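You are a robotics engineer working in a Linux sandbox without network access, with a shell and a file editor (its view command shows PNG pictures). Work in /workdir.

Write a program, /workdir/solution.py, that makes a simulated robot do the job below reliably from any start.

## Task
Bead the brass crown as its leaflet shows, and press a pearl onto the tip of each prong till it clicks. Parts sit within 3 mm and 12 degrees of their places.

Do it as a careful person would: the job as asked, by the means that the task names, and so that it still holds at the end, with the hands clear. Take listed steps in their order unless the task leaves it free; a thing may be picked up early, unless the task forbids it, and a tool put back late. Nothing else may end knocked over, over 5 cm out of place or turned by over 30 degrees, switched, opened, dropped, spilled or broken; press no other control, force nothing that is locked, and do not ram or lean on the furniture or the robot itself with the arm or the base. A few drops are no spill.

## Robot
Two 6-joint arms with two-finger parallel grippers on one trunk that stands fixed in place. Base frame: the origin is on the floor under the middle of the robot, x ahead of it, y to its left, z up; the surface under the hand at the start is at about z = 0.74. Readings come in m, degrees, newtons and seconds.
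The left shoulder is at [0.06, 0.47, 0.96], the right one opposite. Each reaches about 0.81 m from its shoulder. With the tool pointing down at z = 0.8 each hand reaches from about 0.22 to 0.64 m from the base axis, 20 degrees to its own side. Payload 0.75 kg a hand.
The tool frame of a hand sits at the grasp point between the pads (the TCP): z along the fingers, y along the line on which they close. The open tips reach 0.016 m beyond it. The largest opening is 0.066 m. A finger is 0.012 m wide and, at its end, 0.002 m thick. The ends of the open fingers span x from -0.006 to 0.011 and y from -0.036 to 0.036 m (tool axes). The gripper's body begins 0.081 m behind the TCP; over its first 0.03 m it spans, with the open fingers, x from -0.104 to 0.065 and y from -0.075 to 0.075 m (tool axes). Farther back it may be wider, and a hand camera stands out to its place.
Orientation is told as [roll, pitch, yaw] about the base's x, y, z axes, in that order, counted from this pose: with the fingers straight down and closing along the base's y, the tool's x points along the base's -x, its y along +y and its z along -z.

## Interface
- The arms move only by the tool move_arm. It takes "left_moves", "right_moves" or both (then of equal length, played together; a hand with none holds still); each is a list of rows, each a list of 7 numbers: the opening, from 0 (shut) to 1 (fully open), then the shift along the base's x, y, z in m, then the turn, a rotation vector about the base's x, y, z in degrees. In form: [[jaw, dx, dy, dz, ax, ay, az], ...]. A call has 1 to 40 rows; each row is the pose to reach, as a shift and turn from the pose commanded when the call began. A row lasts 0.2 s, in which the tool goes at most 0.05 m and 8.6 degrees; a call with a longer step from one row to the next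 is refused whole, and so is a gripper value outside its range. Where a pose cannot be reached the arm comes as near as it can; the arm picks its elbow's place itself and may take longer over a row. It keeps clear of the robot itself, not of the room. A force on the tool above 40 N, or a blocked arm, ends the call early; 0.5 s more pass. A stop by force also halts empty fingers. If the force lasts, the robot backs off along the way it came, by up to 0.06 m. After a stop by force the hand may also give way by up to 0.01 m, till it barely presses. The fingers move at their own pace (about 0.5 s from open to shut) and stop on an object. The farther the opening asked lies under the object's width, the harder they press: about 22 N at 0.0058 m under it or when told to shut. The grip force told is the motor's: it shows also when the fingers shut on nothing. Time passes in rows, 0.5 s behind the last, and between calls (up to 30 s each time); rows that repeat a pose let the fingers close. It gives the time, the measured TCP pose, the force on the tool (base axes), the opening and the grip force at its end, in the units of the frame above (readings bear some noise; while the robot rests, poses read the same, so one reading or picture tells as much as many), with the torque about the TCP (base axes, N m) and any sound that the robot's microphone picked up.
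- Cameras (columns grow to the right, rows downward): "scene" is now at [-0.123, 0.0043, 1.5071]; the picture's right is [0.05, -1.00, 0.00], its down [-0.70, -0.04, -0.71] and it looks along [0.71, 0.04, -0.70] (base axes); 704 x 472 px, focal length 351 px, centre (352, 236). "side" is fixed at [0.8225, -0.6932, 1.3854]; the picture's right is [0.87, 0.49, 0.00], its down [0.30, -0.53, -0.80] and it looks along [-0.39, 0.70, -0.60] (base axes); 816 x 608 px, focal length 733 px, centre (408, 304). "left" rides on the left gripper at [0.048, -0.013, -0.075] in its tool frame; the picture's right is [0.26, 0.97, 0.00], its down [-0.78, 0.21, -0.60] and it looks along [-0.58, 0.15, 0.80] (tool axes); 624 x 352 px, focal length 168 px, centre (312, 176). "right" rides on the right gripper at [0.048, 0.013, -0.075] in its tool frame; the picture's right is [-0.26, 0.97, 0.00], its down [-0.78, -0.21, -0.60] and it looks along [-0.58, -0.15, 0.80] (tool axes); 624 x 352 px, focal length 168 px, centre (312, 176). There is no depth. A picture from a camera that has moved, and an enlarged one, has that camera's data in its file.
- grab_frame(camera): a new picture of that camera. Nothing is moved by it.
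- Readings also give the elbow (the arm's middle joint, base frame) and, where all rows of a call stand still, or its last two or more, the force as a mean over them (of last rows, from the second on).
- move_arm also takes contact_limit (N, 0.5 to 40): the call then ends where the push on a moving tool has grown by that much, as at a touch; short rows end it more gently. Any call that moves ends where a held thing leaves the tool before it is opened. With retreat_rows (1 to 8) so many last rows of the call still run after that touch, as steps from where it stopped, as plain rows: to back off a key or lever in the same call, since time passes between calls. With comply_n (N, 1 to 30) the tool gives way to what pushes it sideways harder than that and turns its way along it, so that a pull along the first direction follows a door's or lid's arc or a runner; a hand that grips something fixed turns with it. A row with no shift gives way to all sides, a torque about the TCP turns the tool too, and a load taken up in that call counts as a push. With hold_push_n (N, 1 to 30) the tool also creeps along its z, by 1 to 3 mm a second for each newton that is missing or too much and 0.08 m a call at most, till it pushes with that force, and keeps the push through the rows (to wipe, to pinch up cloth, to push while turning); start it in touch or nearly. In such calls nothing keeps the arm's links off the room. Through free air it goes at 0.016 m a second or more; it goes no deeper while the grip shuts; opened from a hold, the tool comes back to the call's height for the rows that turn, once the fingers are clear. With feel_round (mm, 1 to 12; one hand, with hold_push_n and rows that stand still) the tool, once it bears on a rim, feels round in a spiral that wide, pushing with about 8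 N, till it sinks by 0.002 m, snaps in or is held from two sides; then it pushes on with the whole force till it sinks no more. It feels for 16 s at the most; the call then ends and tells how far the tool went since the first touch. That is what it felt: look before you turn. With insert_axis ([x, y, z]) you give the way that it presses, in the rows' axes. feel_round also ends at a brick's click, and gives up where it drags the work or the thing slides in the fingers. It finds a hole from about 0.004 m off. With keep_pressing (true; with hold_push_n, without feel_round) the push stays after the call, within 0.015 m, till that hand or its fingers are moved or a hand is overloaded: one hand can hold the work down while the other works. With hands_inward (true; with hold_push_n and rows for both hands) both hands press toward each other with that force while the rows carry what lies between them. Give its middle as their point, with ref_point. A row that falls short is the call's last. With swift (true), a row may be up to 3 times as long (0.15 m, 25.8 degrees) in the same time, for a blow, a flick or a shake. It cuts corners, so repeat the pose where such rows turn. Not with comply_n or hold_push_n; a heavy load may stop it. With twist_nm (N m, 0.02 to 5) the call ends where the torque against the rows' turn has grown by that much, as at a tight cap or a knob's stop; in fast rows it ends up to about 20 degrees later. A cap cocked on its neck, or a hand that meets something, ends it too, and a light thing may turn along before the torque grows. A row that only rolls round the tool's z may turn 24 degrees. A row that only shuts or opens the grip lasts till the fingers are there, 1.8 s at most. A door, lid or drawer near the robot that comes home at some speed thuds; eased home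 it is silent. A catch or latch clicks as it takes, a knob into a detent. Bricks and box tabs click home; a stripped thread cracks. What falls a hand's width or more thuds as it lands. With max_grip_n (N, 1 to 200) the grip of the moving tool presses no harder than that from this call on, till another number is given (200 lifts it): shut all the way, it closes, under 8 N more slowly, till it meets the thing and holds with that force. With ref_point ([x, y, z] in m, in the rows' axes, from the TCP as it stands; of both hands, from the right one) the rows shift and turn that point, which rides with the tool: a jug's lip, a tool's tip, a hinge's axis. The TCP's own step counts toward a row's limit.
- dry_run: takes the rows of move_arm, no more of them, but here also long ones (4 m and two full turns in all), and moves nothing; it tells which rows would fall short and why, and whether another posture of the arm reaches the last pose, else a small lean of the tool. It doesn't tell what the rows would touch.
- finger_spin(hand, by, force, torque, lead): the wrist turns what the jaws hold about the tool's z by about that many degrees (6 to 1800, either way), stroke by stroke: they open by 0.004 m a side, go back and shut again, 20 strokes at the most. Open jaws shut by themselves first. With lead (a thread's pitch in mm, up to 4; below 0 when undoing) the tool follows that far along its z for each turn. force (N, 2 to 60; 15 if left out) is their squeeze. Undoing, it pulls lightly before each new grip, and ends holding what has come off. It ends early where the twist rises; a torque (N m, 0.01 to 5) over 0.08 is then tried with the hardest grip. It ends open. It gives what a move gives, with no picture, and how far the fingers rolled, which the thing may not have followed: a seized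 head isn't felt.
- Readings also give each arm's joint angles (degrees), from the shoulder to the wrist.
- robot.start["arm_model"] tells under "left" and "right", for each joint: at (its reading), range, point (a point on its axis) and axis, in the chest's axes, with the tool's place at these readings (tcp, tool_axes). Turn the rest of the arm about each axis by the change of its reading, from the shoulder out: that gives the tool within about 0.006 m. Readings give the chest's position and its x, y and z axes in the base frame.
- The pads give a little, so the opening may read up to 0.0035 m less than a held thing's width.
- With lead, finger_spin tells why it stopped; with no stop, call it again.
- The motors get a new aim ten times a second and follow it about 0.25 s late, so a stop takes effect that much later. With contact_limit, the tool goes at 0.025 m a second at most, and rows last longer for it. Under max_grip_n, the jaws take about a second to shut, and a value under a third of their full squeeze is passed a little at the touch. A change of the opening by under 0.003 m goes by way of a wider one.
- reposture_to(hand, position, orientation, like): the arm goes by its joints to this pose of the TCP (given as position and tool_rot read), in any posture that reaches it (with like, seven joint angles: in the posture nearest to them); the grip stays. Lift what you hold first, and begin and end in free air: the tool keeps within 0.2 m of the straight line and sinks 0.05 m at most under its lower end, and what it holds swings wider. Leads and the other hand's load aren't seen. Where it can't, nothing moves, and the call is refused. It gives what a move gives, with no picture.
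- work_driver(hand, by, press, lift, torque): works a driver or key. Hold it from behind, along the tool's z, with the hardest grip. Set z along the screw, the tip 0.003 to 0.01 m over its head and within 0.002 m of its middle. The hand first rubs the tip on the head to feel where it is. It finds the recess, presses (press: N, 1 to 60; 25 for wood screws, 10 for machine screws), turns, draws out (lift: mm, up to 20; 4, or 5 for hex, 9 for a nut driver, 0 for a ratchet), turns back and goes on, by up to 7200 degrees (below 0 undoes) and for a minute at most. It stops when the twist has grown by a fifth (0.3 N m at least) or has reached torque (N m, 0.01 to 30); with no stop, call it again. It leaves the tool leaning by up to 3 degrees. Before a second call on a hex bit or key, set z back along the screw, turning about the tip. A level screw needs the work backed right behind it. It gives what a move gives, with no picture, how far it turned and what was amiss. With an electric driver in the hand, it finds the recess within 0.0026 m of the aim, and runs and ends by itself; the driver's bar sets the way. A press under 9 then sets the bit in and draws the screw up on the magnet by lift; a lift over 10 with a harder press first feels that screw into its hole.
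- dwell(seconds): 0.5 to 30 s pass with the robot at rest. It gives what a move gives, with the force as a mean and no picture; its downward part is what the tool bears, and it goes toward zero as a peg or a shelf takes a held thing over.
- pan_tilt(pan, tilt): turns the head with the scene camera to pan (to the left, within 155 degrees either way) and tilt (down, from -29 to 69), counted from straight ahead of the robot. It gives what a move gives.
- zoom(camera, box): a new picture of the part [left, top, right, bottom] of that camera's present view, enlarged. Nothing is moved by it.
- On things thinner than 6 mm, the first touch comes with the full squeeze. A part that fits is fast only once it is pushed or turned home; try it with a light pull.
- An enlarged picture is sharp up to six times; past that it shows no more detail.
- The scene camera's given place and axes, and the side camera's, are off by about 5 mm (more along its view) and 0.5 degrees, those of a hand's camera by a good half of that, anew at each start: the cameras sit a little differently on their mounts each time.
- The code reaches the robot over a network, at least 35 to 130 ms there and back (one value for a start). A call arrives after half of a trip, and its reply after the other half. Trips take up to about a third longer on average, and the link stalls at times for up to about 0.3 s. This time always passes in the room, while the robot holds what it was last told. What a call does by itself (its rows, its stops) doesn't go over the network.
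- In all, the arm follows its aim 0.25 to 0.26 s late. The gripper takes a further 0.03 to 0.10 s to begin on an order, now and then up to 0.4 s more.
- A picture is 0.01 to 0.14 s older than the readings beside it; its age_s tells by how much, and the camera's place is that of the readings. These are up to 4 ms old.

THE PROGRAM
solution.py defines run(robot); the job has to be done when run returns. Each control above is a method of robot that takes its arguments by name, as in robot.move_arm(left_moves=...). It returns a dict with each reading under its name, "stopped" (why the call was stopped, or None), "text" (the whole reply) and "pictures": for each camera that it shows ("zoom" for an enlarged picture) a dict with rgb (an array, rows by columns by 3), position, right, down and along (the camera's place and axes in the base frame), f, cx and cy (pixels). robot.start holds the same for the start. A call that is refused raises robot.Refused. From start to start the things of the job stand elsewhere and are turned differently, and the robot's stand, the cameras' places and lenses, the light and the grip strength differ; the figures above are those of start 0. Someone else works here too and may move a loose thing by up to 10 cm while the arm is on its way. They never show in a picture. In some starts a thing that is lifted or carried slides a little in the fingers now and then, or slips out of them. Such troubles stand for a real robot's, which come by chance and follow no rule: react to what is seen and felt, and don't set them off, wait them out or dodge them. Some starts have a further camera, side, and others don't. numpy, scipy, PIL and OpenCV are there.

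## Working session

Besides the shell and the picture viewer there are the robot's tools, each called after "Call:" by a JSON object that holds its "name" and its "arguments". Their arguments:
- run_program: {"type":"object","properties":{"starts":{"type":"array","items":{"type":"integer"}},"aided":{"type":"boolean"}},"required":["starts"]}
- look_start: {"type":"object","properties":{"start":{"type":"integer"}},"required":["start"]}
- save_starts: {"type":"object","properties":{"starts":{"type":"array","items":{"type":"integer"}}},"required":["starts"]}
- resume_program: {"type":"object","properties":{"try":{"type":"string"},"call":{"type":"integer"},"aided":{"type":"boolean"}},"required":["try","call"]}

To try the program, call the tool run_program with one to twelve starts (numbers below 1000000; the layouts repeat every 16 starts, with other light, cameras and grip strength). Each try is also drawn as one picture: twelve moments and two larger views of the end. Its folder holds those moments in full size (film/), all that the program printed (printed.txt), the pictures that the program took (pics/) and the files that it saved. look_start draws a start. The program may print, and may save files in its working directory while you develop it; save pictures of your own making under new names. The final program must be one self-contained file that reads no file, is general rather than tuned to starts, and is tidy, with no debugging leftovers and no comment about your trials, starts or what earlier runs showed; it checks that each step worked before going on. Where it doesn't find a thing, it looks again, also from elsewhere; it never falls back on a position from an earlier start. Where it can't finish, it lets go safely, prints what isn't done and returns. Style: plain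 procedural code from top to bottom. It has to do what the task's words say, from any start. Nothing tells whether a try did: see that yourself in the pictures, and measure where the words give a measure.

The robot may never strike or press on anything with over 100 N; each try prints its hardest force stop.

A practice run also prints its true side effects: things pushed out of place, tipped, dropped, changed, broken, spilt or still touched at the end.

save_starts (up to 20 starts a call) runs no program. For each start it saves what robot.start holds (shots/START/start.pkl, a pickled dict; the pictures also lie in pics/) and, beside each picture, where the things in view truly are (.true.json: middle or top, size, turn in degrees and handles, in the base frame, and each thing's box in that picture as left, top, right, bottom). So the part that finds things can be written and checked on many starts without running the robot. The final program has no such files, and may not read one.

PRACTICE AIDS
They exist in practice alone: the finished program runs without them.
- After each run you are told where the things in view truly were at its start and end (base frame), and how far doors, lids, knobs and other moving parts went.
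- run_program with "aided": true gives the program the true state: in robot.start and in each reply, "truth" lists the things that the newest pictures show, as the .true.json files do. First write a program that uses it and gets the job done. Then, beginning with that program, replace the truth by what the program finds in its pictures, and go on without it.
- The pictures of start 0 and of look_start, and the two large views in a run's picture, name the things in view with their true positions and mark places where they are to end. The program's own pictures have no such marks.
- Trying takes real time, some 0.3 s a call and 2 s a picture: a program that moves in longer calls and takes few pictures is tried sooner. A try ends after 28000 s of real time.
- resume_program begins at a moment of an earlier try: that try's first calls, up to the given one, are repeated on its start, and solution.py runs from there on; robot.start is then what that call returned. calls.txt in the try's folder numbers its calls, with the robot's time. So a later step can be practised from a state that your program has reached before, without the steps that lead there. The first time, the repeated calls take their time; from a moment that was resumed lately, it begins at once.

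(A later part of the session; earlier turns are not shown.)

View /workdir/pics/m.png

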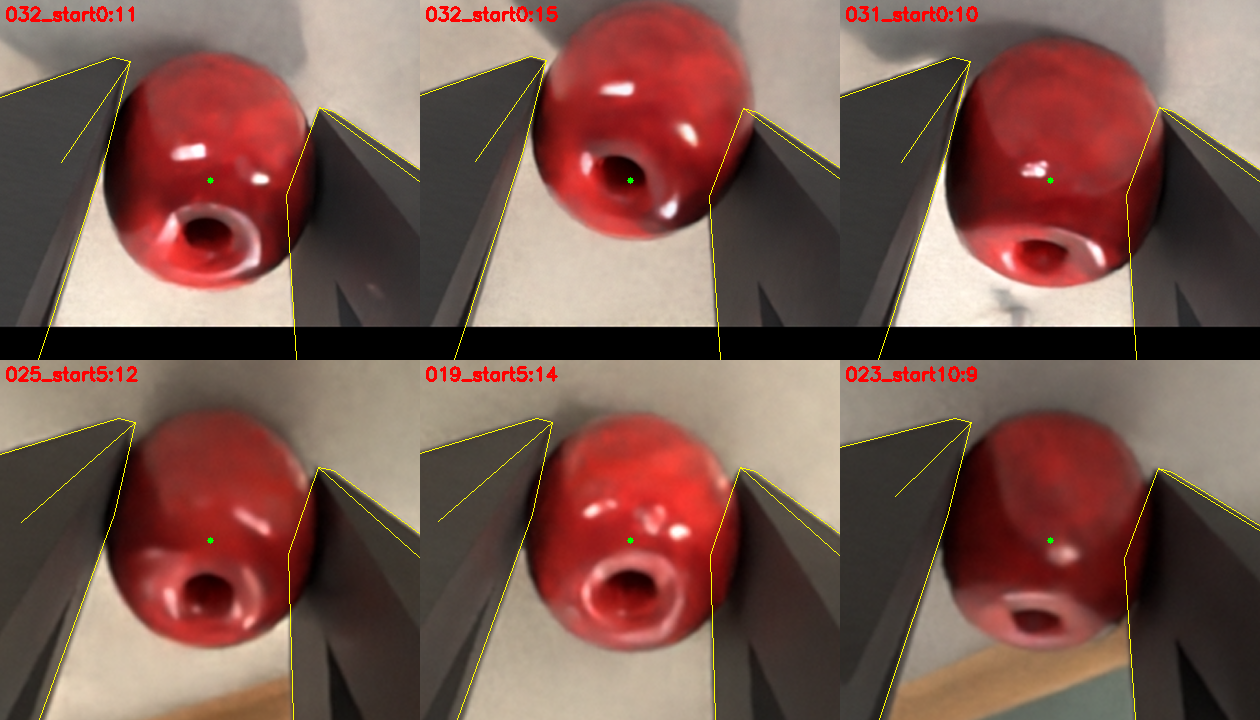

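```bash
cd /workdir && ls && wc -l src/* && cat src/p0_head.py src/p1_arm.py
```

```text
a.txt
an1.py
an10.py
an11.py
an12.py
an13.py
an14.py
an2.py
an3.py
an4.py
an5.py
an6.py
an7.py
an8.py
an9.py
b.txt
ba2.pkl
band.pkl
body.py
build.py
cells0.pkl
cells1.pkl
close.pkl
exp.py
expA.py
expB.py
expC.py
expD.py
expE.py
expF.py
expG.py
expH.py
expI.py
expJ.py
expK.py
expP.py
expcommon.py
kin.py
lib.py
mont.py
pics
plot.py
pnp.pkl
runs
shots
show.sh
slides.pkl
solution.py
src
src_v1
src_v2
st.py
start0
t1.py
t10.py
t11.py
t12.py
t13.py
t14.py
t14a.txt
t14b.txt
t15.py
t16.py
t17.py
t18.py
t19.py
t2.py
t20.py
t21.py
t22.py
t23.py
t24.py
t25.py
t26.py
t27.py
t28.py
t29.py
t3.py
t30.py
t4.py
t5.py
t6.py
t7.py
t8.py
t9.py
tiles.pkl
tiles2.pkl
tools.py
vis0.py
   31 src/dev.py
   80 src/p0_head.py
  265 src/p1_arm.py
  336 src/p2_vision.py
   81 src/p3_setup.py
  145 src/p4_survey.py
  190 src/p5_plan.py
  337 src/p6_job.py
 1465 total
"""Thread the crown's beads onto its prongs and press a pearl onto each tip.

Lengths are in metres and joint angles in degrees. A hand's "toe" is the point midway between
the lowest corners of its two fingertips.
"""
import itertools

import cv2
import numpy as np
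from scipy.spatial.transform import Rotation

UP = np.array([0.0, 0.0, 1.0])
TABLE = 0.74

# The leaflet's steps: what goes onto which prong, counted from the robot's left
STEPS = (
    dict(enumerate(("blue", "green", "red", "green", "red", "green", "blue"))),
    {3: "red"},
    {3: "yellow"},
    dict.fromkeys(range(7), "pearl"),
)

# The arms and grippers
SIDES = {"left": 1, "right": -1}
TOOL_DOWN = np.diag([-1.0, 1.0, -1.0])
WRIST_TO_TOOL = np.array([[0.0, 0.0, 1.0], [0.0, 1.0, 0.0], [-1.0, 0.0, 0.0]])
JOINT_AXES = (2, 1, 1, 0, 1, 0)
LINKS = np.array([[0, 0, 0], [0.05955, 0, 0.3], [0.3, 0, 0], [0, 0, 0], [0, 0, 0], [0.19974, 0, 0]])
JOINT_LOW = np.array([-170, -100, 6, -170, -100, -170])
JOINT_HIGH = np.array([170, 67, 174, 170, 120, 170])
STIFFNESS = np.array([43, 265, 227, 10.4, 37, 10.4])
STOP_SCATTER = np.array([0.08, 0.08, 0.15, 0.2, 0.13])
LEAST_STEP = np.array([0.2, 0.2, 0.4, 0.25, 0.15])
FULL_GAP = 0.066
TOE = np.array([0.0071, 0.0, 0.0159])
FINGER = np.array([[-0.2, 1.5, 0.4], [0, 0, 0], [-9.8, 0, 0], [8.2, 18.4, -39.6], [-28.5, 5.3, -40],
                   [12, 5.3, -40]]) / 1000
FINGER_EDGES = (((0, 0.012, 0.014), (0, 0.0053, 0.008)), ((0, 0.0082, 0.01), (0.0016, 0.0184, 0.028)),
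                ((-0.0098, -0.0285, -0.035), (0.0015, 0.0065, 0.01)))
BODY_EDGES = ((0.02, 0.075, -0.091), (0.02, 0.075, -0.12), (-0.04, 0.075, -0.091), (0.04, 0.03, -0.087),
              (0.058, 0.03, -0.087), (0.058, 0.03, -0.115), (-0.111, 0.03, -0.09))
CROWN_TILTS = (34, 38, 42, 46)
TABLE_TILTS = (10, 16, 22, 28, 34, 40, 46)
ROCKING = 19

# The crown, in its own axes: x away from the tall prong, z up from the tops of the cups
CUP_HEIGHT = 0.042
RING = 0.076
PRONG_ANGLES = np.radians(180 + 27 * np.arange(-3, 4))
CUPS = RING * np.c_[np.cos(PRONG_ANGLES), np.sin(PRONG_ANGLES), np.zeros(7)]
PRONG_LENGTHS = np.array([23, 23, 27, 53, 27, 23, 23]) / 1000
LAST_SLIDE = 0.005
STAND_RADIUS, STAND_HEIGHT = 0.097, 0.024

# The trays, in their own axes, and the millimetre grid on which the table is mapped
TRAY_HALF = np.array([0.08, 0.1, 0])
TRAY_FLOOR, TRAY_RIM = 0.006, 0.012
TRAY_PINS = {
    "left": [(x, y, 0) for x in (-0.045, 0, 0.045) for y in (-0.0675, -0.0225, 0.0225, 0.0675)],
    "right": [(0.025 if k % 2 == 0 else -0.025, 0.0225 * k, 0) for k in range(-3, 4)],
}
GRID_X, GRID_Y = np.arange(0.4, 0.8, 0.001), np.arange(-0.6, 0.6, 0.001)

# The parts: their radius at heights above their underside, in millimetres
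ROUND_BEAD = ([0, 0.3, 0.9, 1.85, 3.1, 4.6, 6.15, 7.7, 9.25, 10.8, 12.3, 13.55, 14.5, 15.1, 15.4],
              [2.8, 4.06, 5.56, 6.57, 7.19, 7.61, 7.83, 7.88, 7.83, 7.61, 7.19, 6.57, 5.56, 4.06, 2.8])
BIG_BEAD = ([0, 0.39, 1.17, 2.33, 3.9, 5.88, 7.8, 9.73, 11.66, 13.58, 15.56, 17.13, 18.29, 19.07, 19.46],
            [3.79, 5.04, 6.59, 7.77, 8.57, 9.09, 9.33, 9.38, 9.33, 9.09, 8.57, 7.77, 6.59, 5.04, 3.79])
PROFILES = {
    "blue": ROUND_BEAD,
    "green": ROUND_BEAD,
    "purple": ROUND_BEAD,
    "red": BIG_BEAD,
    "orange": BIG_BEAD,
    "yellow": ([0, 0.22, 0.67, 1.35, 2.25, 3.37, 4.5, 5.6, 6.7, 7.83, 8.95, 9.85, 10.53, 10.98, 11.2],
               [4.3, 5.1, 6.12, 7.0, 7.68, 8.16, 8.38, 8.42, 8.38, 8.16, 7.68, 7.0, 6.12, 5.1, 4.3]),
    "pearl": ([0, 0.92, 2.05, 3.35, 4.78, 6.27, 7.76, 9.2, 10.55, 11.72, 12.68, 13.39, 13.83, 13.98],
              [3.98, 5.14, 6.12, 6.86, 7.31, 7.49, 7.37, 6.96, 6.29, 5.34, 4.21, 2.9, 1.48, 0]),
}

# ---------------------------------------------------------------- geometry

def unit(v):
    return v / np.linalg.norm(v, axis=-1, keepdims=True)


def turn(axis, angle):
    """Rotation by an angle in radians about coordinate axis 0, 1 or 2."""
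    i, j = (axis + 1) % 3, (axis + 2) % 3
    matrix = np.eye(3)
    matrix[i, i] = matrix[j, j] = np.cos(angle)
    matrix[j, i] = np.sin(angle)
    matrix[i, j] = -matrix[j, i]
    return matrix


def spin(vector):
    return Rotation.from_rotvec(vector).as_matrix()


def spin_between(start, end):
    return Rotation.from_matrix(end @ start.T).as_rotvec()


def leaning(heading, tilt):
    """Axes of a hand that points down, leaning by tilt toward a compass heading."""
    return turn(2, np.radians(heading)) @ turn(1, -np.radians(tilt)) @ TOOL_DOWN


def shoulder(arm):
    return np.array([0.06, 0.47 * arm["side"], 0.96])


def bearing(arm, point):
    offset = point - shoulder(arm)
    return np.degrees(np.arctan2(offset[1], offset[0]))


def chain(arm, joints):
    """TCP position, tool axes and Jacobian (per degree) in a posture."""
    signs = np.where(np.array(JOINT_AXES) == 1, 1, -arm["side"])
    angles = np.radians(signs * joints - [0, 0, 90, 0, 0, 0])
    point, axes, pivots, hinges = shoulder(arm), np.eye(3), [], []
    for axis, sign, angle, link in zip(JOINT_AXES, signs, angles, LINKS):
        pivots.append(point)
        hinges.append(sign * axes[:, axis])
        axes = axes @ turn(axis, angle)
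        point = point + axes @ link
    jacobian = np.hstack([np.cross(hinges, point - np.array(pivots)), hinges]).T
    return point, axes @ WRIST_TO_TOOL, np.radians(jacobian)


def hand_pose(arm, joints):
    """Where the toe is, and the hand's axes, after calibration."""
    point, axes, _ = chain(arm, joints)
    return point + axes @ arm["toe"], axes @ arm["twist"]


def posture(arm, toe, axes):
    """Joint angles that give the hand this pose, or None where it is out of reach."""
    tool = axes @ arm["twist"].T
    wrist = toe - tool @ (arm["toe"] + LINKS[5, 0] * UP) - shoulder(arm)
    out, span = np.hypot(*wrist[:2]), np.linalg.norm(wrist)
    upper, fore = np.linalg.norm(LINKS[1]), LINKS[2, 0]
    if not 0.15 < span < upper + fore - 0.008:
        return None
    rise = np.arctan2(wrist[2], out) + np.arccos((upper**2 + span**2 - fore**2) / (2 * upper * span))
    lift = np.arctan2(LINKS[1, 2], LINKS[1, 0]) - rise
    droop = -np.arctan2(wrist[2] - upper * np.sin(rise), out - upper * np.cos(rise))
    swing = np.arctan2(wrist[1], wrist[0])
    rest = (turn(2, swing) @ turn(1, droop)).T @ tool @ WRIST_TO_TOOL.T
    roll = (np.arctan2(rest[1, 0], -rest[2, 0]) + np.pi / 2) % np.pi - np.pi / 2
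    rest = turn(0, -roll) @ rest
    pitch = np.arctan2(-rest[2, 0], rest[0, 0])
    twirl = np.arctan2(-rest[1, 2], rest[1, 1])
    side = arm["side"]
    joints = np.degrees([-side * swing, lift, droop - lift + np.pi / 2, -side * roll, pitch, -side * twirl])
    return joints if np.all((joints > JOINT_LOW) & (joints < JOINT_HIGH)) else None


def posture_near(arm, joints, toe, axes):
    """The posture next to the given one that brings the toe to a point, about in these axes."""
    weights = np.array([1000, 1000, 1000, 60, 60, 60])
    start = joints
    for _ in range(8):
        now, now_axes = hand_pose(arm, joints)
        error = np.r_[toe - now, spin_between(now_axes, axes)] * weights
        rows = np.vstack([chain(arm, joints)[2] * weights[:, None], 0.06 * np.eye(6)])
        joints = joints + np.linalg.lstsq(rows, np.r_[error, 0.06 * (start - joints)], rcond=None)[0]
    return joints


def toe_of(arm):
    return hand_pose(arm, arm["now"])[0]


def shifted(arm, joints, shift):
    toe, axes = hand_pose(arm, joints)
    return posture_near(arm, joints, toe + shift, axes)


# ---------------------------------------------------------------- moving the soft arms

def read_pose(reply, name):
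    axes = Rotation.from_euler("xyz", reply[name + "_tool_rot"], degrees=True).as_matrix()
    return np.array(reply[name + "_position"]), axes @ TOOL_DOWN


def take_readings(cell, reply):
    """Store a reply's readings; the coarse joint angles are sharpened by the finer pose."""
    weights = np.r_[[12000] * 3, [1150] * 3]
    for name, arm in cell["arms"].items():
        if name + "_position" not in reply:
            continue
        joints = np.delete(reply[name + "_joint angles"], 2)
        point, axes = read_pose(reply, name)
        now, now_axes, jacobian = chain(arm, joints)
        error = np.r_[point - now, spin_between(now_axes, axes)] * weights
        rows = np.vstack([jacobian * weights[:, None], 33 * np.eye(6)])
        arm["now"] = joints + np.linalg.lstsq(rows, np.r_[error, np.zeros(6)], rcond=None)[0]
        arm["gap"] = reply[name + "_finger_gap"]
    cell["heard"] += " " + str(reply.get("heard") or "")
    cell["reply"] = reply  #dbg


def lead(arm, joints, way):
    """How far a command must lie off a posture to bear the weight and beat friction one way."""
    point, _, jacobian = chain(arm, joints)
    far = (np.hypot(*(point - shoulder(arm))[:2]) - 0.35) / 0.33
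    sag = -np.degrees(jacobian[2]) * [0, 0, 1.17, 1.5, 1.5, 0] + [0, 0.5 + 0.85 * far, 0, 0, 0, 0]
    band = np.array([0.17, 0.5 + 0.5 * far, 0.4, 0.3, 0.2, 0.25])
    return band * way - sag


def anchor(cell, arm, joints):
    """Go to a posture by the joints, so that the arm's command is known exactly again."""
    aim = joints + lead(arm, joints, 0)
    point, axes, _ = chain(arm, aim)
    angles = Rotation.from_matrix(axes @ TOOL_DOWN).as_euler("xyz", degrees=True)
    take_readings(cell, cell["robot"].reposture_to(
        hand=arm["name"], position=point.tolist(), orientation=angles.tolist(),
        like=np.insert(aim, 2, 0).tolist()))
    arm["aim"] = aim


def rows_between(arm, start, end, pace, turning):
    """How many rows lie between two postures, at so many metres and radians to a row."""
    (a, a_axes, _), (b, b_axes, _) = chain(arm, start), chain(arm, end)
    return max(np.linalg.norm(b - a) / pace, np.linalg.norm(spin_between(a_axes, b_axes)) / turning)


def play(cell, arm, aims, jaw=None):
    """Send joint commands as rows. Tells whether all of them were played."""
    arm["jaw"] = arm["jaw"] if jaw is None else jaw
    aims = [aim for a, b in zip([arm["aim"]] + aims, aims)
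            for aim in np.linspace(a, b, int(rows_between(arm, a, b, 0.04, 0.12)) + 2)[1:]]
    for first in range(0, len(aims), 40):
        start, start_axes, _ = chain(arm, arm["aim"])
        rows = []
        for aim in aims[first:first + 40]:
            point, axes, _ = chain(arm, aim)
            rows.append(np.r_[arm["jaw"], point - start, np.degrees(spin_between(start_axes, axes))].tolist())
        before = arm["now"], arm["aim"]  #dbg
        reply = cell["robot"].move_arm(**{arm["name"] + "_moves": rows})
        take_readings(cell, reply)
        arm["aim"] = aim
        note("play", hand=arm["name"], before=before, aims=aims[first:first + 40], now=arm["now"])  #dbg
        if reply["stopped"] or "out of reach" in reply["text"]:
            say("stopped:", reply["stopped"], reply["text"][:300])  #dbg
            anchor(cell, arm, arm["now"])
            return False
    if abs(arm["now"][3] - arm["aim"][3]) > 2.5 + 25 / max(abs(arm["now"][4]), 2):
        say("wrist drift", arm["now"], arm["aim"])  #dbg
        anchor(cell, arm, arm["now"])
    return True


def stretch(arm, start, end, pace):
    """Postures along a smooth joint move, about one pace of the hand apart."""
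    length = max(rows_between(arm, start, end, pace, 0.08), np.abs(end - start).max() / 9, abs(end[0] - start[0]) / 2.4)
    steps = np.linspace(0, 1, int(1.15 * length) + 3)
    steps = np.sin(np.pi / 2 * steps)**2
    path = start + np.outer(steps, end - start)
    # The forearm and the hand don't turn against each other while the wrist is straight.
    bent = np.minimum(np.abs(path[1:, 4]), np.abs(path[:-1, 4])).clip(0.01, 8)**2
    bent = np.r_[0, np.cumsum(bent * np.diff(steps))]
    late = (bent / bent[-1] - steps) * (end[3] - start[3])
    return path + np.outer(late, [0, 0, 0, 1, 0, -1])


def move(cell, arm, goals, jaw=None, pace=0.025):
    """Lead the measured joints through these postures."""
    aims, start = [], arm["now"]
    for goal in goals:
        way = np.sign(goal - start) * (np.abs(goal - start) > 0.02)
        aims += [joints + lead(arm, joints, way) for joints in stretch(arm, start, goal, pace)]
        start = goal
    return play(cell, arm, aims, jaw)


def glide(cell, arm, shift, pace):
    """Shift the hand along a straight line, one pace to a row."""
    count = int(np.linalg.norm(shift) / pace) + 1
    path = [shifted(arm, arm["now"], shift * min(k / count, 1)) for k in range(count + 2)]
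    way = np.sign(path[-1] - path[0]) * (np.abs(path[-1] - path[0]) > 0.02)
    return play(cell, arm, [joints + lead(arm, joints, way) for joints in path])


def sway(cell, arm, pivot, axis, angle, force):
    """Turn the hand about an axis to one side, to the other and back, while it presses down."""
    toe, axes = hand_pose(arm, arm["now"])
    joints, aims = arm["now"], []
    for share in np.sin(np.linspace(0, 2 * np.pi, 25))[1:]:
        turned = spin(np.radians(share * angle) * axis)
        step = posture_near(arm, joints, pivot + turned @ (toe - pivot), turned @ axes) - joints
        joints = joints + step
        torques = np.degrees(chain(arm, joints)[2][2]) * force
        aims.append(joints + lead(arm, joints, np.sign(step) * (np.abs(step) > 0.02)) - np.degrees(torques / STIFFNESS))
    return play(cell, arm, aims)


def set_jaw(cell, arm, jaw, rows=3):
    """Open or shut the fingers while every joint rests in the middle of its friction."""
    return play(cell, arm, [arm["now"] + lead(arm, arm["now"], 0)] * rows, jaw)


def nudge(arm, error, measure):
    """The joint step that best removes an error of the toe, given how joints stick and scatter."""
    jacobian = chain(arm, arm["now"])[2][:, :5]
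    effect = np.vstack([measure @ jacobian[:3], 14 * jacobian[3:]])
    wanted = np.r_[measure @ error, np.zeros(3)]
    best, best_cost = np.zeros(5), wanted @ wanted
    for used in itertools.product((False, True), repeat=5):
        used = np.array(used)
        if not used.any():
            continue
        step = np.zeros(5)
        step[used] = np.linalg.lstsq(effect[:, used], wanted, rcond=None)[0]
        real = np.sign(step) * np.maximum(np.abs(step), LEAST_STEP)
        cost = np.sum((effect @ real - wanted)**2) + np.sum((effect * STOP_SCATTER * used)**2)
        if cost < best_cost:
            best, best_cost = step, cost
    if not best.any():
        best = np.linalg.lstsq(effect, wanted, rcond=None)[0]
    return np.r_[best, 0]


def settle(cell, arm, toe, directions, slack, tries=8):
    """Nudge the toe to a point till it is within the slack along each of three directions."""
    measure = directions / np.array(slack)[:, None]
    for attempt in range(tries + 1):
        error = toe - hand_pose(arm, arm["now"])[0]
        note("settle", hand=arm["name"], attempt=attempt, error=directions @ error, slack=slack)  #dbg
        if np.abs(measure @ error).max() <= 1:
            return True
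        if attempt == tries or not move(cell, arm, [arm["now"] + nudge(arm, error, measure)]):
            return False


def hand_directions(arm):
    """Rows: level and ahead of the hand, level and along its closing line, and up."""
    across = unit(hand_pose(arm, arm["now"])[1][:, 1] * [1, 1, 0])
    return np.array([np.cross(across, UP), across, UP])
```

```bash
cd /workdir && cat src/p2_vision.py src/p3_setup.py
```

```text
# ---------------------------------------------------------------- pictures

def picture_axes(picture):
    u, _, v = np.linalg.svd(np.array([picture["right"], picture["down"], picture["along"]]).T)
    return u @ v


def camera(cell, name):
    """The calibrated pose and the lens of a camera as it stands now."""
    if name == "scene":
        return dict(cell["head"])
    arm = cell["arms"][name]
    point, axes, _ = chain(arm, arm["now"])
    return dict(arm["optics"], eye=point + axes @ arm["eye"], axes=axes @ arm["lens"])


def project(view, points):
    local = (points - view["eye"]) @ view["axes"]
    return view["f"] * local[..., :2] / np.maximum(local[..., 2:], 1e-3) + view["centre"]


def pixels_per_mm(view, points):
    return view["f"] / np.maximum((points - view["eye"]) @ view["axes"][:, 2], 1e-3) / 1000


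def onto_level(view, pixels, height):
    """Where the rays through these pixels meet a level plane."""
    flat = (pixels - view["centre"]) / view["f"]
    rays = np.concatenate([flat, np.ones_like(flat[..., :1])], axis=-1) @ view["axes"].T
    return view["eye"] + rays * (height - view["eye"][2]) / np.minimum(rays[..., 2:], -1e-3)


def snap(cell, name, points, margin):
    """An enlarged picture that shows these points with a margin around them."""
    whole = camera(cell, name)
    points = np.reshape(points, (-1, 3))
    pixels, pad = project(whole, points), 1000 * margin * pixels_per_mm(whole, points)[:, None]
    low, high, size = (pixels - pad).min(0), (pixels + pad).max(0), 2 * whole["centre"]
    span = size * np.clip(((high - low) / size).max(), 1 / 6, 1)
    low = np.clip((low + high - span) / 2, 0, size - span)
    reply = cell["robot"].zoom(camera=name, box=np.r_[low, low + span].tolist())
    take_readings(cell, reply)
    picture = reply["pictures"]["zoom"]
    view = dict(camera(cell, name), rgb=picture["rgb"], f=picture["f"],
                centre=np.array([picture["cx"], picture["cy"]]))
    note("snap", name=name, view=dict(view, rgb=None), truth=reply.get("truth"), arm=dict(cell["arms"].get(name, {})), n=cell["robot"].n)  #dbg
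    return prepared(view)


def ramp(values, low, high):
    return np.clip((values - low) / (high - low), 0, 1)


def prepared(view):
    """Add a smoothed picture, and maps of how much each pixel looks like each colour."""
    smooth = cv2.GaussianBlur(view["rgb"].astype(np.float32), (0, 0), 0.7)
    hue, sat, val = cv2.split(cv2.cvtColor(smooth / 255, cv2.COLOR_RGB2HSV))

    def tint(middle, half, soft):
        return ramp(-np.abs((hue - middle + 180) % 360 - 180), -half - soft, -half)

    view["smooth"] = smooth
    view["hidden"] = np.zeros(hue.shape, np.float32)
    view["maps"] = {
        "brass": np.maximum(tint(49, 13, 6) * ramp(sat + 0.25 * ramp(val, 0.9, 1), 0.27, 0.42),
                            tint(55, 15, 10) * ramp(val, 0.96, 0.99)),
        "red": tint(354, 14, 10) * ramp(sat, 0.2, 0.55),
        "green": tint(142, 26, 14) * ramp(sat, 0.2, 0.5),
        "blue": tint(222, 15, 12) * ramp(sat, 0.25, 0.62),
        "yellow": tint(52, 10, 8) * ramp(sat, 0.2, 0.55),
        "orange": tint(23, 8, 6) * ramp(sat, 0.55, 0.7),
        "purple": tint(277, 22, 8) * ramp(sat, 0.25, 0.4),
        "teal": tint(185, 14, 6) * ramp(sat, 0.36, 0.5),
        "wood": tint(29, 11, 6) * ramp(sat, 0.2, 0.32),
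        "white": ramp(-sat, -0.36, -0.2) * ramp(val, 0.3, 0.45),
        "finger": ramp(-val, -0.55, -0.4) * ramp(-sat, -0.4, -0.25),
        "pearl": (smooth * np.float32([1, 1.05, 1.2])).min(2) / 25,
    }
    return view


def sample(image, pixels):
    pixels = (pixels - 0.5).astype(np.float32)
    return cv2.remap(image, pixels[..., 0], pixels[..., 1], cv2.INTER_LINEAR, borderMode=cv2.BORDER_REPLICATE)


def in_sight(view, pixels):
    height, width = view["hidden"].shape
    inside = np.all((pixels > 3) & (pixels < [width - 3, height - 3]), axis=-1)
    return inside & (sample(view["hidden"], pixels[None])[0] < 0.1)


def hide(view, body):
    """Mark the pixels of a convex body, so that no other outline is sought there."""
    hull = cv2.convexHull(project(view, body).clip(-5000, 5000).astype(np.int32))
    cv2.fillConvexPoly(view["hidden"], hull, 1.0)
    cv2.polylines(view["hidden"], [hull], True, 1.0, 7)


# ---------------------------------------------------------------- models and their outlines

def silhouette(view, body, pose, count):
    """Points along the outline of a convex body, and their outward normals in the picture."""
    pixels = project(view, body @ pose[0].T + pose[1])
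    ring = cv2.convexHull(pixels.astype(np.float32), returnPoints=False)[:, 0]
    ring = np.r_[ring, ring[0]]
    sides = np.diff(pixels[ring], axis=0)
    run = np.r_[0, np.cumsum(np.linalg.norm(sides, axis=1))]
    marks = (np.arange(count) + 0.5) / count * run[-1]
    points = np.column_stack([np.interp(marks, run, body[ring, k]) for k in range(3)])
    return points, unit(sides[np.searchsorted(run, marks) - 1][:, ::-1] * [1, -1])


def part_body(kind):
    """Points on a part's surface, counted from the middle of its underside."""
    heights, radii = np.array(PROFILES[kind]) / 1000
    angles = np.radians(np.arange(0, 360, 10))
    return np.column_stack([np.outer(radii, np.cos(angles)).ravel(), np.outer(radii, np.sin(angles)).ravel(),
                            np.repeat(heights, len(angles))])


def part_height(kind):
    return PROFILES[kind][0][-1] / 1000


def part_radius(kind):
    return max(PROFILES[kind][1]) / 1000


def part_outline(view, pose, kind):
    points, normals = silhouette(view, part_body(kind), pose, 72)
    return points, normals, np.full(len(points), kind)


def finger_bodies(gap):
    return [(FINGER + [0, gap / 2, 0]) * [1, side, 1] for side in (1, -1)]


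def finger_outline(view, pose, gap):
    points, normals = map(np.vstack, zip(*[silhouette(view, body, pose, 220) for body in finger_bodies(gap)]))
    near = points[:, 2] > -0.016
    return points[near], normals[near], np.full(near.sum(), "finger")


def crown_outline(view, pose, _=None):
    """Points on the edges of the crown's gems, band, cups and prongs."""
    eye = (view["eye"] - pose[1]) @ pose[0]
    pieces = []

    def add(points, outward, across, colour):
        pieces.append((points, outward, np.cross(outward, across), np.full(len(points), colour)))

    circle = np.radians(np.arange(0, 360, 30))
    for gem in range(72):
        out = -np.array([np.cos(np.radians(5 * gem)), np.sin(np.radians(5 * gem)), 0])
        middle = 0.07586 * out - 0.01494 * UP
        sight = unit(eye - middle)
        if sight @ out > 0.35:
            side = unit(np.cross(sight, UP))
            rim = np.outer(np.cos(circle), side) + np.outer(np.sin(circle), np.cross(sight, side))
            foot = 0.985 * unit(rim - np.outer(rim @ out, out)) + 0.172 * out
            edge = np.where((rim @ out > 0.172)[:, None], rim, foot)
            add(middle + 0.00215 * edge, rim, sight, ("red", "white", "green", "white")[gem % 4])
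    angles = np.radians(np.arange(0, 360, 2.5))
    out = np.c_[np.cos(angles), np.sin(angles), 0 * angles]
    out = out[np.abs(angles[:, None] - PRONG_ANGLES).min(1) > 0.13]
    facing = (unit((eye - RING * out)[:, :2]) * out[:, :2]).sum(1)
    add(0.07536 * out[facing > 0.3] - 0.0029 * UP, -out[facing > 0.3], UP, "brass")
    add(0.07623 * out[facing < -0.15] - 0.0029 * UP, out[facing < -0.15], UP, "brass")
    for cup, length in zip(CUPS, PRONG_LENGTHS):
        sight = unit(eye - cup)
        side = unit(np.cross(sight, UP))
        shaft = cup + np.outer(np.arange(0.007, length - 0.002, 0.0017), UP)
        for sign in (1, -1):
            add(shaft + sign * 0.0012 * side, np.tile(sign * side, (len(shaft), 1)), sight, "brass")
        add(np.tile(cup + (length - 0.00015) * UP, (2, 1)), np.tile(UP, (2, 1)), sight, "brass")
        arc = np.radians([-70, -55, -40, 40, 55, 70])
        rim = np.outer(np.cos(arc), np.cross(side, UP)) + np.outer(np.sin(arc), side)
        add(cup + 0.00575 * rim, rim, UP, "brass")
    points, outward, along, colours = map(np.concatenate, zip(*pieces))

    def in_picture(direction):
        return np.subtract(*project(view, np.array([points + 1e-4 * direction, points]) @ pose[0].T + pose[1]))

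    normals = unit(in_picture(along)[:, ::-1] * [1, -1])
    return points, normals * np.sign((normals * in_picture(outward)).sum(1))[:, None], colours


# ---------------------------------------------------------------- fitting models to pictures

def slide(view, outline, detail, pose, reach):
    """Slide a model across the picture to where most of its edges show. Gives pose and share."""
    points, normals, colours = outline(view, pose, detail)
    points = points @ pose[0].T + pose[1]
    scale = np.median(pixels_per_mm(view, points))
    step = max(1, round(0.5 * scale))
    span = int(1000 * reach * scale / step)
    height, width = np.array(view["hidden"].shape) // step
    spots = (project(view, points) // step).astype(int) + span
    usable = np.all((spots >= 0) & (spots < [width + 2 * span, height + 2 * span]), axis=1)
    sectors = np.round(np.arctan2(normals[:, 1], normals[:, 0]) / np.radians(45)) % 8
    grid = np.dstack(np.meshgrid(np.arange(width), np.arange(height))) + 0.5

    def small(image):
        return cv2.resize(image[:height * step, :width * step], (width, height), interpolation=cv2.INTER_AREA)

    scores = np.zeros((2 * span + 1, 2 * span + 1), np.float32)
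    for colour, sector in sorted(set(zip(colours[usable], sectors[usable]))):
        likeness = small(view["maps"][colour])
        across = max(1.2, 0.8 * scale / step) * turn(2, np.radians(45 * sector))[:2, 0]
        falls = np.clip(sample(likeness, grid - across) - sample(likeness, grid + across), 0, 1)
        falls = cv2.GaussianBlur(falls * (1 - small(view["hidden"])), (0, 0), 0.8)
        falls = np.pad(falls, 2 * span)
        for column, row in spots[usable & (colours == colour) & (sectors == sector)]:
            scores += falls[row:row + 2 * span + 1, column:column + 2 * span + 1]
    off = np.linspace(-1, 1, 2 * span + 1)**2
    row, column = np.unravel_index((scores * (1 - 0.25 * (off + off[:, None]))).argmax(), scores.shape)
    shift = np.array([column - span, row - span, 0]) * step / scale / 1000
    return (pose[0], pose[1] + view["axes"] @ shift), scores[row, column] / len(points)


def find_edges(view, pixels, normals, colours, reach, scale):
    """Seek each outline point's edge along its normal. Gives the edges and which were found."""
    offsets = np.arange(-max(2, round(reach * scale)), max(2, round(reach * scale)) + 0.01, 0.5)

    def along(image, shift, chosen=slice(None)):
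        return sample(image, pixels[chosen, None] + normals[chosen, None] * (offsets[:, None] + shift))

    contrast = np.linalg.norm(along(view["smooth"], 0.5) - along(view["smooth"], -0.5), axis=2)
    fall = np.zeros_like(contrast)
    for colour in set(colours):
        likeness, chosen = view["maps"][colour], colours == colour
        for depth in (max(2, 0.3 * scale), max(3, 0.7 * scale)):
            fall[chosen] += (along(likeness, -depth, chosen) - along(likeness, depth, chosen)) / 2
    scores = contrast * ramp(fall, 0.15, 0.5) * np.exp(-0.5 * (offsets / (offsets[-1] + 1))**2)
    each = np.arange(len(pixels))
    window = np.clip(scores.argmax(1), 2, len(offsets) - 3)[:, None] + np.arange(-2, 3)
    peak = np.clip(window[each, contrast[each[:, None], window].argmax(1)], 1, len(offsets) - 2)
    before, top, after = (contrast[each, peak + k] for k in (-1, 0, 1))
    between = np.clip(0.5 * (before - after) / np.minimum(before - 2 * top + after, -1e-6), -1, 1)
    edges = pixels + normals * (offsets[peak] + 0.5 * between)[:, None]
    return edges, (scores.max(1) > 3) & (top >= before) & (top >= after) & in_sight(view, edges)


def fit(view, outline, detail, pose, free_turn, reaches=(2.5, 1.8, 1.2, 0.8, 0.6)):
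    """Draw a model onto the edges next to it, seeking them within so many millimetres.

    free_turn (degrees) is about how far it may turn. Gives the pose, the number of outline
    points that lie on an edge, and the number that are in sight.
    """
    first = pose
    for reach in reaches:
        points, normals, colours = outline(view, pose, detail)
        placed = points @ pose[0].T + pose[1]
        pixels, scale = project(view, placed), np.median(pixels_per_mm(view, placed))
        edges, found = find_edges(view, pixels, normals, colours, reach, scale)
        if found.sum() < 12:
            return pose, 0, len(points)
        middle = placed[found].mean(0)
        turned = spin_between(first[0], pose[0])

        def misfit(x):
            moved = (placed[found] - middle) @ spin(x[:3]).T + middle + x[3:]
            return np.r_[((project(view, moved) - edges[found]) * normals[found]).sum(1), 50 * x[3:]]

        x, noise = np.zeros(6), max(0.45, 0.2 * reach * scale)
        slopes = np.column_stack([misfit(d) - misfit(x) for d in 1e-6 * np.eye(6)]) / 1e-6
        hold = np.eye(3, 6) / np.radians(free_turn)
        for _ in range(6):
            errors = misfit(x)
            weights = 1 / np.sqrt(1 + (errors / noise)**2)
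            x = x - np.linalg.lstsq(np.vstack([slopes * weights[:, None], hold]),
                                    np.r_[errors * weights, hold[:, :3] @ (x[:3] + turned)], rcond=None)[0]
        pose = spin(x[:3]) @ pose[0], spin(x[:3]) @ (pose[1] - middle) + middle + x[3:]
    good = np.abs(misfit(x)[:-3]) < max(1.0, 0.15 * scale)
    view["fit"] = dict(pixels=pixels, edges=edges[found], good=good, errors=misfit(x)[:-3])  #dbg
    return pose, int(good.sum()), int(in_sight(view, pixels).sum())


def find_crown(view, pose, reach):
    """The crown's pose from a rough guess, trying other distances and turns, or None."""
    sight = unit(pose[1] - view["eye"])
    best, best_share = None, 0.45
    for depth, roll in itertools.product((0, -0.012, 0.012), (0, -2.5, 2.5)):
        guess = spin(np.radians(roll) * sight) @ pose[0], pose[1] + depth * sight
        guess, _ = slide(view, crown_outline, None, guess, reach)
        guess, good, seen = fit(view, crown_outline, None, guess, 3, (4, 3, 2.5, 1.8, 1.2, 0.8, 0.6))
        if good > max(80, best_share * seen):
            best, best_share = guess, good / seen
        if best_share > 0.66:
            break
    note("crownfit", pose=best, share=best_share, seen=seen)  #dbg
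    return best


def fit_part(view, kind, pose, reaches=(1.5, 0.6, 0.25), sizes=range(-8, 9)):
    """Shift and size a part's outline till it runs along an edge all round, however faint.

    Gives the pose and the share of the visible outline that lies on an edge.
    """
    body, shades = part_body(kind), np.log(view["smooth"] + 30)
    for reach in reaches:
        points, normals = silhouette(view, body, pose, 120)
        points = points @ pose[0].T + pose[1]
        pixels, scale = project(view, points), pixels_per_mm(view, points).mean()
        step = max(reach * scale / 8, 0.1)
        offsets = step * np.arange(-40, 41)
        rays = pixels[:, None] + normals[:, None] * offsets[:, None]

        def change(width):
            return np.linalg.norm(sample(shades, rays + normals[:, None] * width / 2)
                                  - sample(shades, rays - normals[:, None] * width / 2), axis=2)

        slope = change(max(1.0, step))
        around = np.mean([np.roll(slope, round(k / step), 1) for k in (-2.5, -1.5, 1.5, 2.5)], axis=0)
        scores = np.clip((slope - 0.6 * around) / (slope + 0.03), 0, 1) * ramp(slope, 0, 0.06)
        if kind != "pearl":
            scores *= 1 - 0.7 * sample(view["maps"][kind], rays + normals[:, None] * max(2.5, 0.3 * scale))
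        seen = in_sight(view, pixels)
        if seen.sum() < 30:
            return pose, 0
        moves = np.array(list(itertools.product(range(-8, 9), range(-8, 9), sizes)))
        picks = np.rint(moves @ np.c_[normals, np.ones(120)][seen].T).astype(int) + 40
        totals = scores[np.flatnonzero(seen), picks].mean(1)
        weights = np.clip(totals - 0.97 * totals.max(), 0, None) + 1e-9 * (totals == totals.max())
        right, down, growth = step * weights @ moves / weights.sum()
        middle = points.mean(0)
        spot = project(view, middle) + [right, down]
        depth = (middle - view["eye"]) @ view["axes"][:, 2]
        depth /= 1 + growth / ((pixels - pixels.mean(0)) * normals).sum(1).mean()
        goal = view["eye"] + depth * view["axes"] @ np.r_[(spot - view["centre"]) / view["f"], 1]
        pose = pose[0], pose[1] + goal - middle
    view["scores"] = scores  #dbg
    return pose, totals.max()


# ---------------------------------------------------------------- getting ready

def optics(picture):
    return dict(f=picture["f"], centre=np.array([picture["cx"], picture["cy"]]))


def new_arm(start, name):
    point, axes = read_pose(start, name)
    picture = start["pictures"][name]
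    return dict(name=name, side=SIDES[name], jaw=1.0, errors=[], toe=TOE, twist=np.eye(3), optics=optics(picture),
                eye=axes.T @ (picture["position"] - point), lens=axes.T @ picture_axes(picture))


def rest_posture(arm):
    return posture(arm, np.array([0.3, 0.47 * arm["side"], 0.95]), leaning(0, 5))


def aim_head(cell, tilt):
    cell["robot"].pan_tilt(pan=0, tilt=tilt)
    picture = cell["robot"].grab_frame(camera="scene")["pictures"]["scene"]
    cell["head"] = dict(optics(picture), eye=np.array(picture["position"]), axes=picture_axes(picture))


def calibrate_fingers(cell, arm, tilt):
    """Find where the fingertips truly are in the hand's own picture."""
    anchor(cell, arm, posture(arm, np.array([0.33, 0.3 * arm["side"], 0.93]), leaning(-25 * arm["side"], tilt)))
    toe, axes = hand_pose(arm, arm["now"])
    view = snap(cell, arm["name"], [toe + side * 0.034 * axes[:, 1] for side in (1, -1)], 0.016)
    point, tool, _ = chain(arm, arm["now"])
    pose, _ = slide(view, finger_outline, arm["gap"], (tool @ arm["twist"], point + tool @ arm["toe"]), 0.012)
    pose, good, seen = fit(view, finger_outline, arm["gap"], pose, 0.2, (4, 2.5, 1.5, 1, 0.6, 0.4))
    say("fingers", arm["name"], good, seen, tool.T @ (pose[1] - point) - TOE)  #dbg
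    if good < max(50, 0.5 * seen):
        return False
    arm["toe"], arm["twist"] = tool.T @ (pose[1] - point), tool.T @ pose[0]
    return True


def hide_hand(view, arm):
    toe, axes = hand_pose(arm, arm["now"])
    for body in finger_bodies(arm["gap"]):
        hide(view, body @ axes.T + toe)


def calibrate_head(cell, tilt):
    """Find the crown, and correct the head camera so that it sees it level and at its height."""
    aim_head(cell, tilt)
    ahead = np.array([0.57, 0, TABLE + CUP_HEIGHT])
    seen = find_crown(snap(cell, "scene", ahead, 0.19), (np.eye(3), ahead), 0.15)
    if seen is not None:
        seen = find_crown(snap(cell, "scene", seen[1], 0.09), seen, 0.01)
    if seen is None:
        return False
    head = cell["head"]
    level = spin(0.6 * np.cross(seen[0][:, 2], UP))
    middle = head["eye"] + level @ (seen[1] - head["eye"])
    sight = unit(middle - head["eye"])
    shift = (sight + UP * sight[2]) * (ahead[2] - middle[2]) / (2 * sight[2])
    head.update(axes=level @ head["axes"], eye=head["eye"] + shift)
    cell["crown"] = turn(2, np.arctan2(seen[0][1, 0], seen[0][0, 0])), middle + shift
    cell["stand"] = middle + shift
    return True


def calibrate_hand(cell, arm, tilt):
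    """Look at the crown, and correct the hand so that it sees it where the head does."""
    axes, middle = cell["crown"]
    toe = middle - 0.09 * unit((middle - shoulder(arm)) * [1, 1, 0]) + 0.085 * UP
    travel(cell, arm, posture(arm, toe, leaning(bearing(arm, toe), tilt)))
    view = snap(cell, arm["name"], middle + CUPS @ axes.T, 0.04)
    hide_hand(view, arm)
    seen = find_crown(view, cell["crown"], 0.03)
    if seen is None:
        return False
    point, tool, _ = chain(arm, arm["now"])
    for place, turned in (("toe", "twist"), ("eye", "lens")):
        moved = middle + axes @ seen[0].T @ (point + tool @ arm[place] - seen[1])
        arm[place], arm[turned] = tool.T @ (moved - point), tool.T @ axes @ seen[0].T @ tool @ arm[turned]
    return True
```

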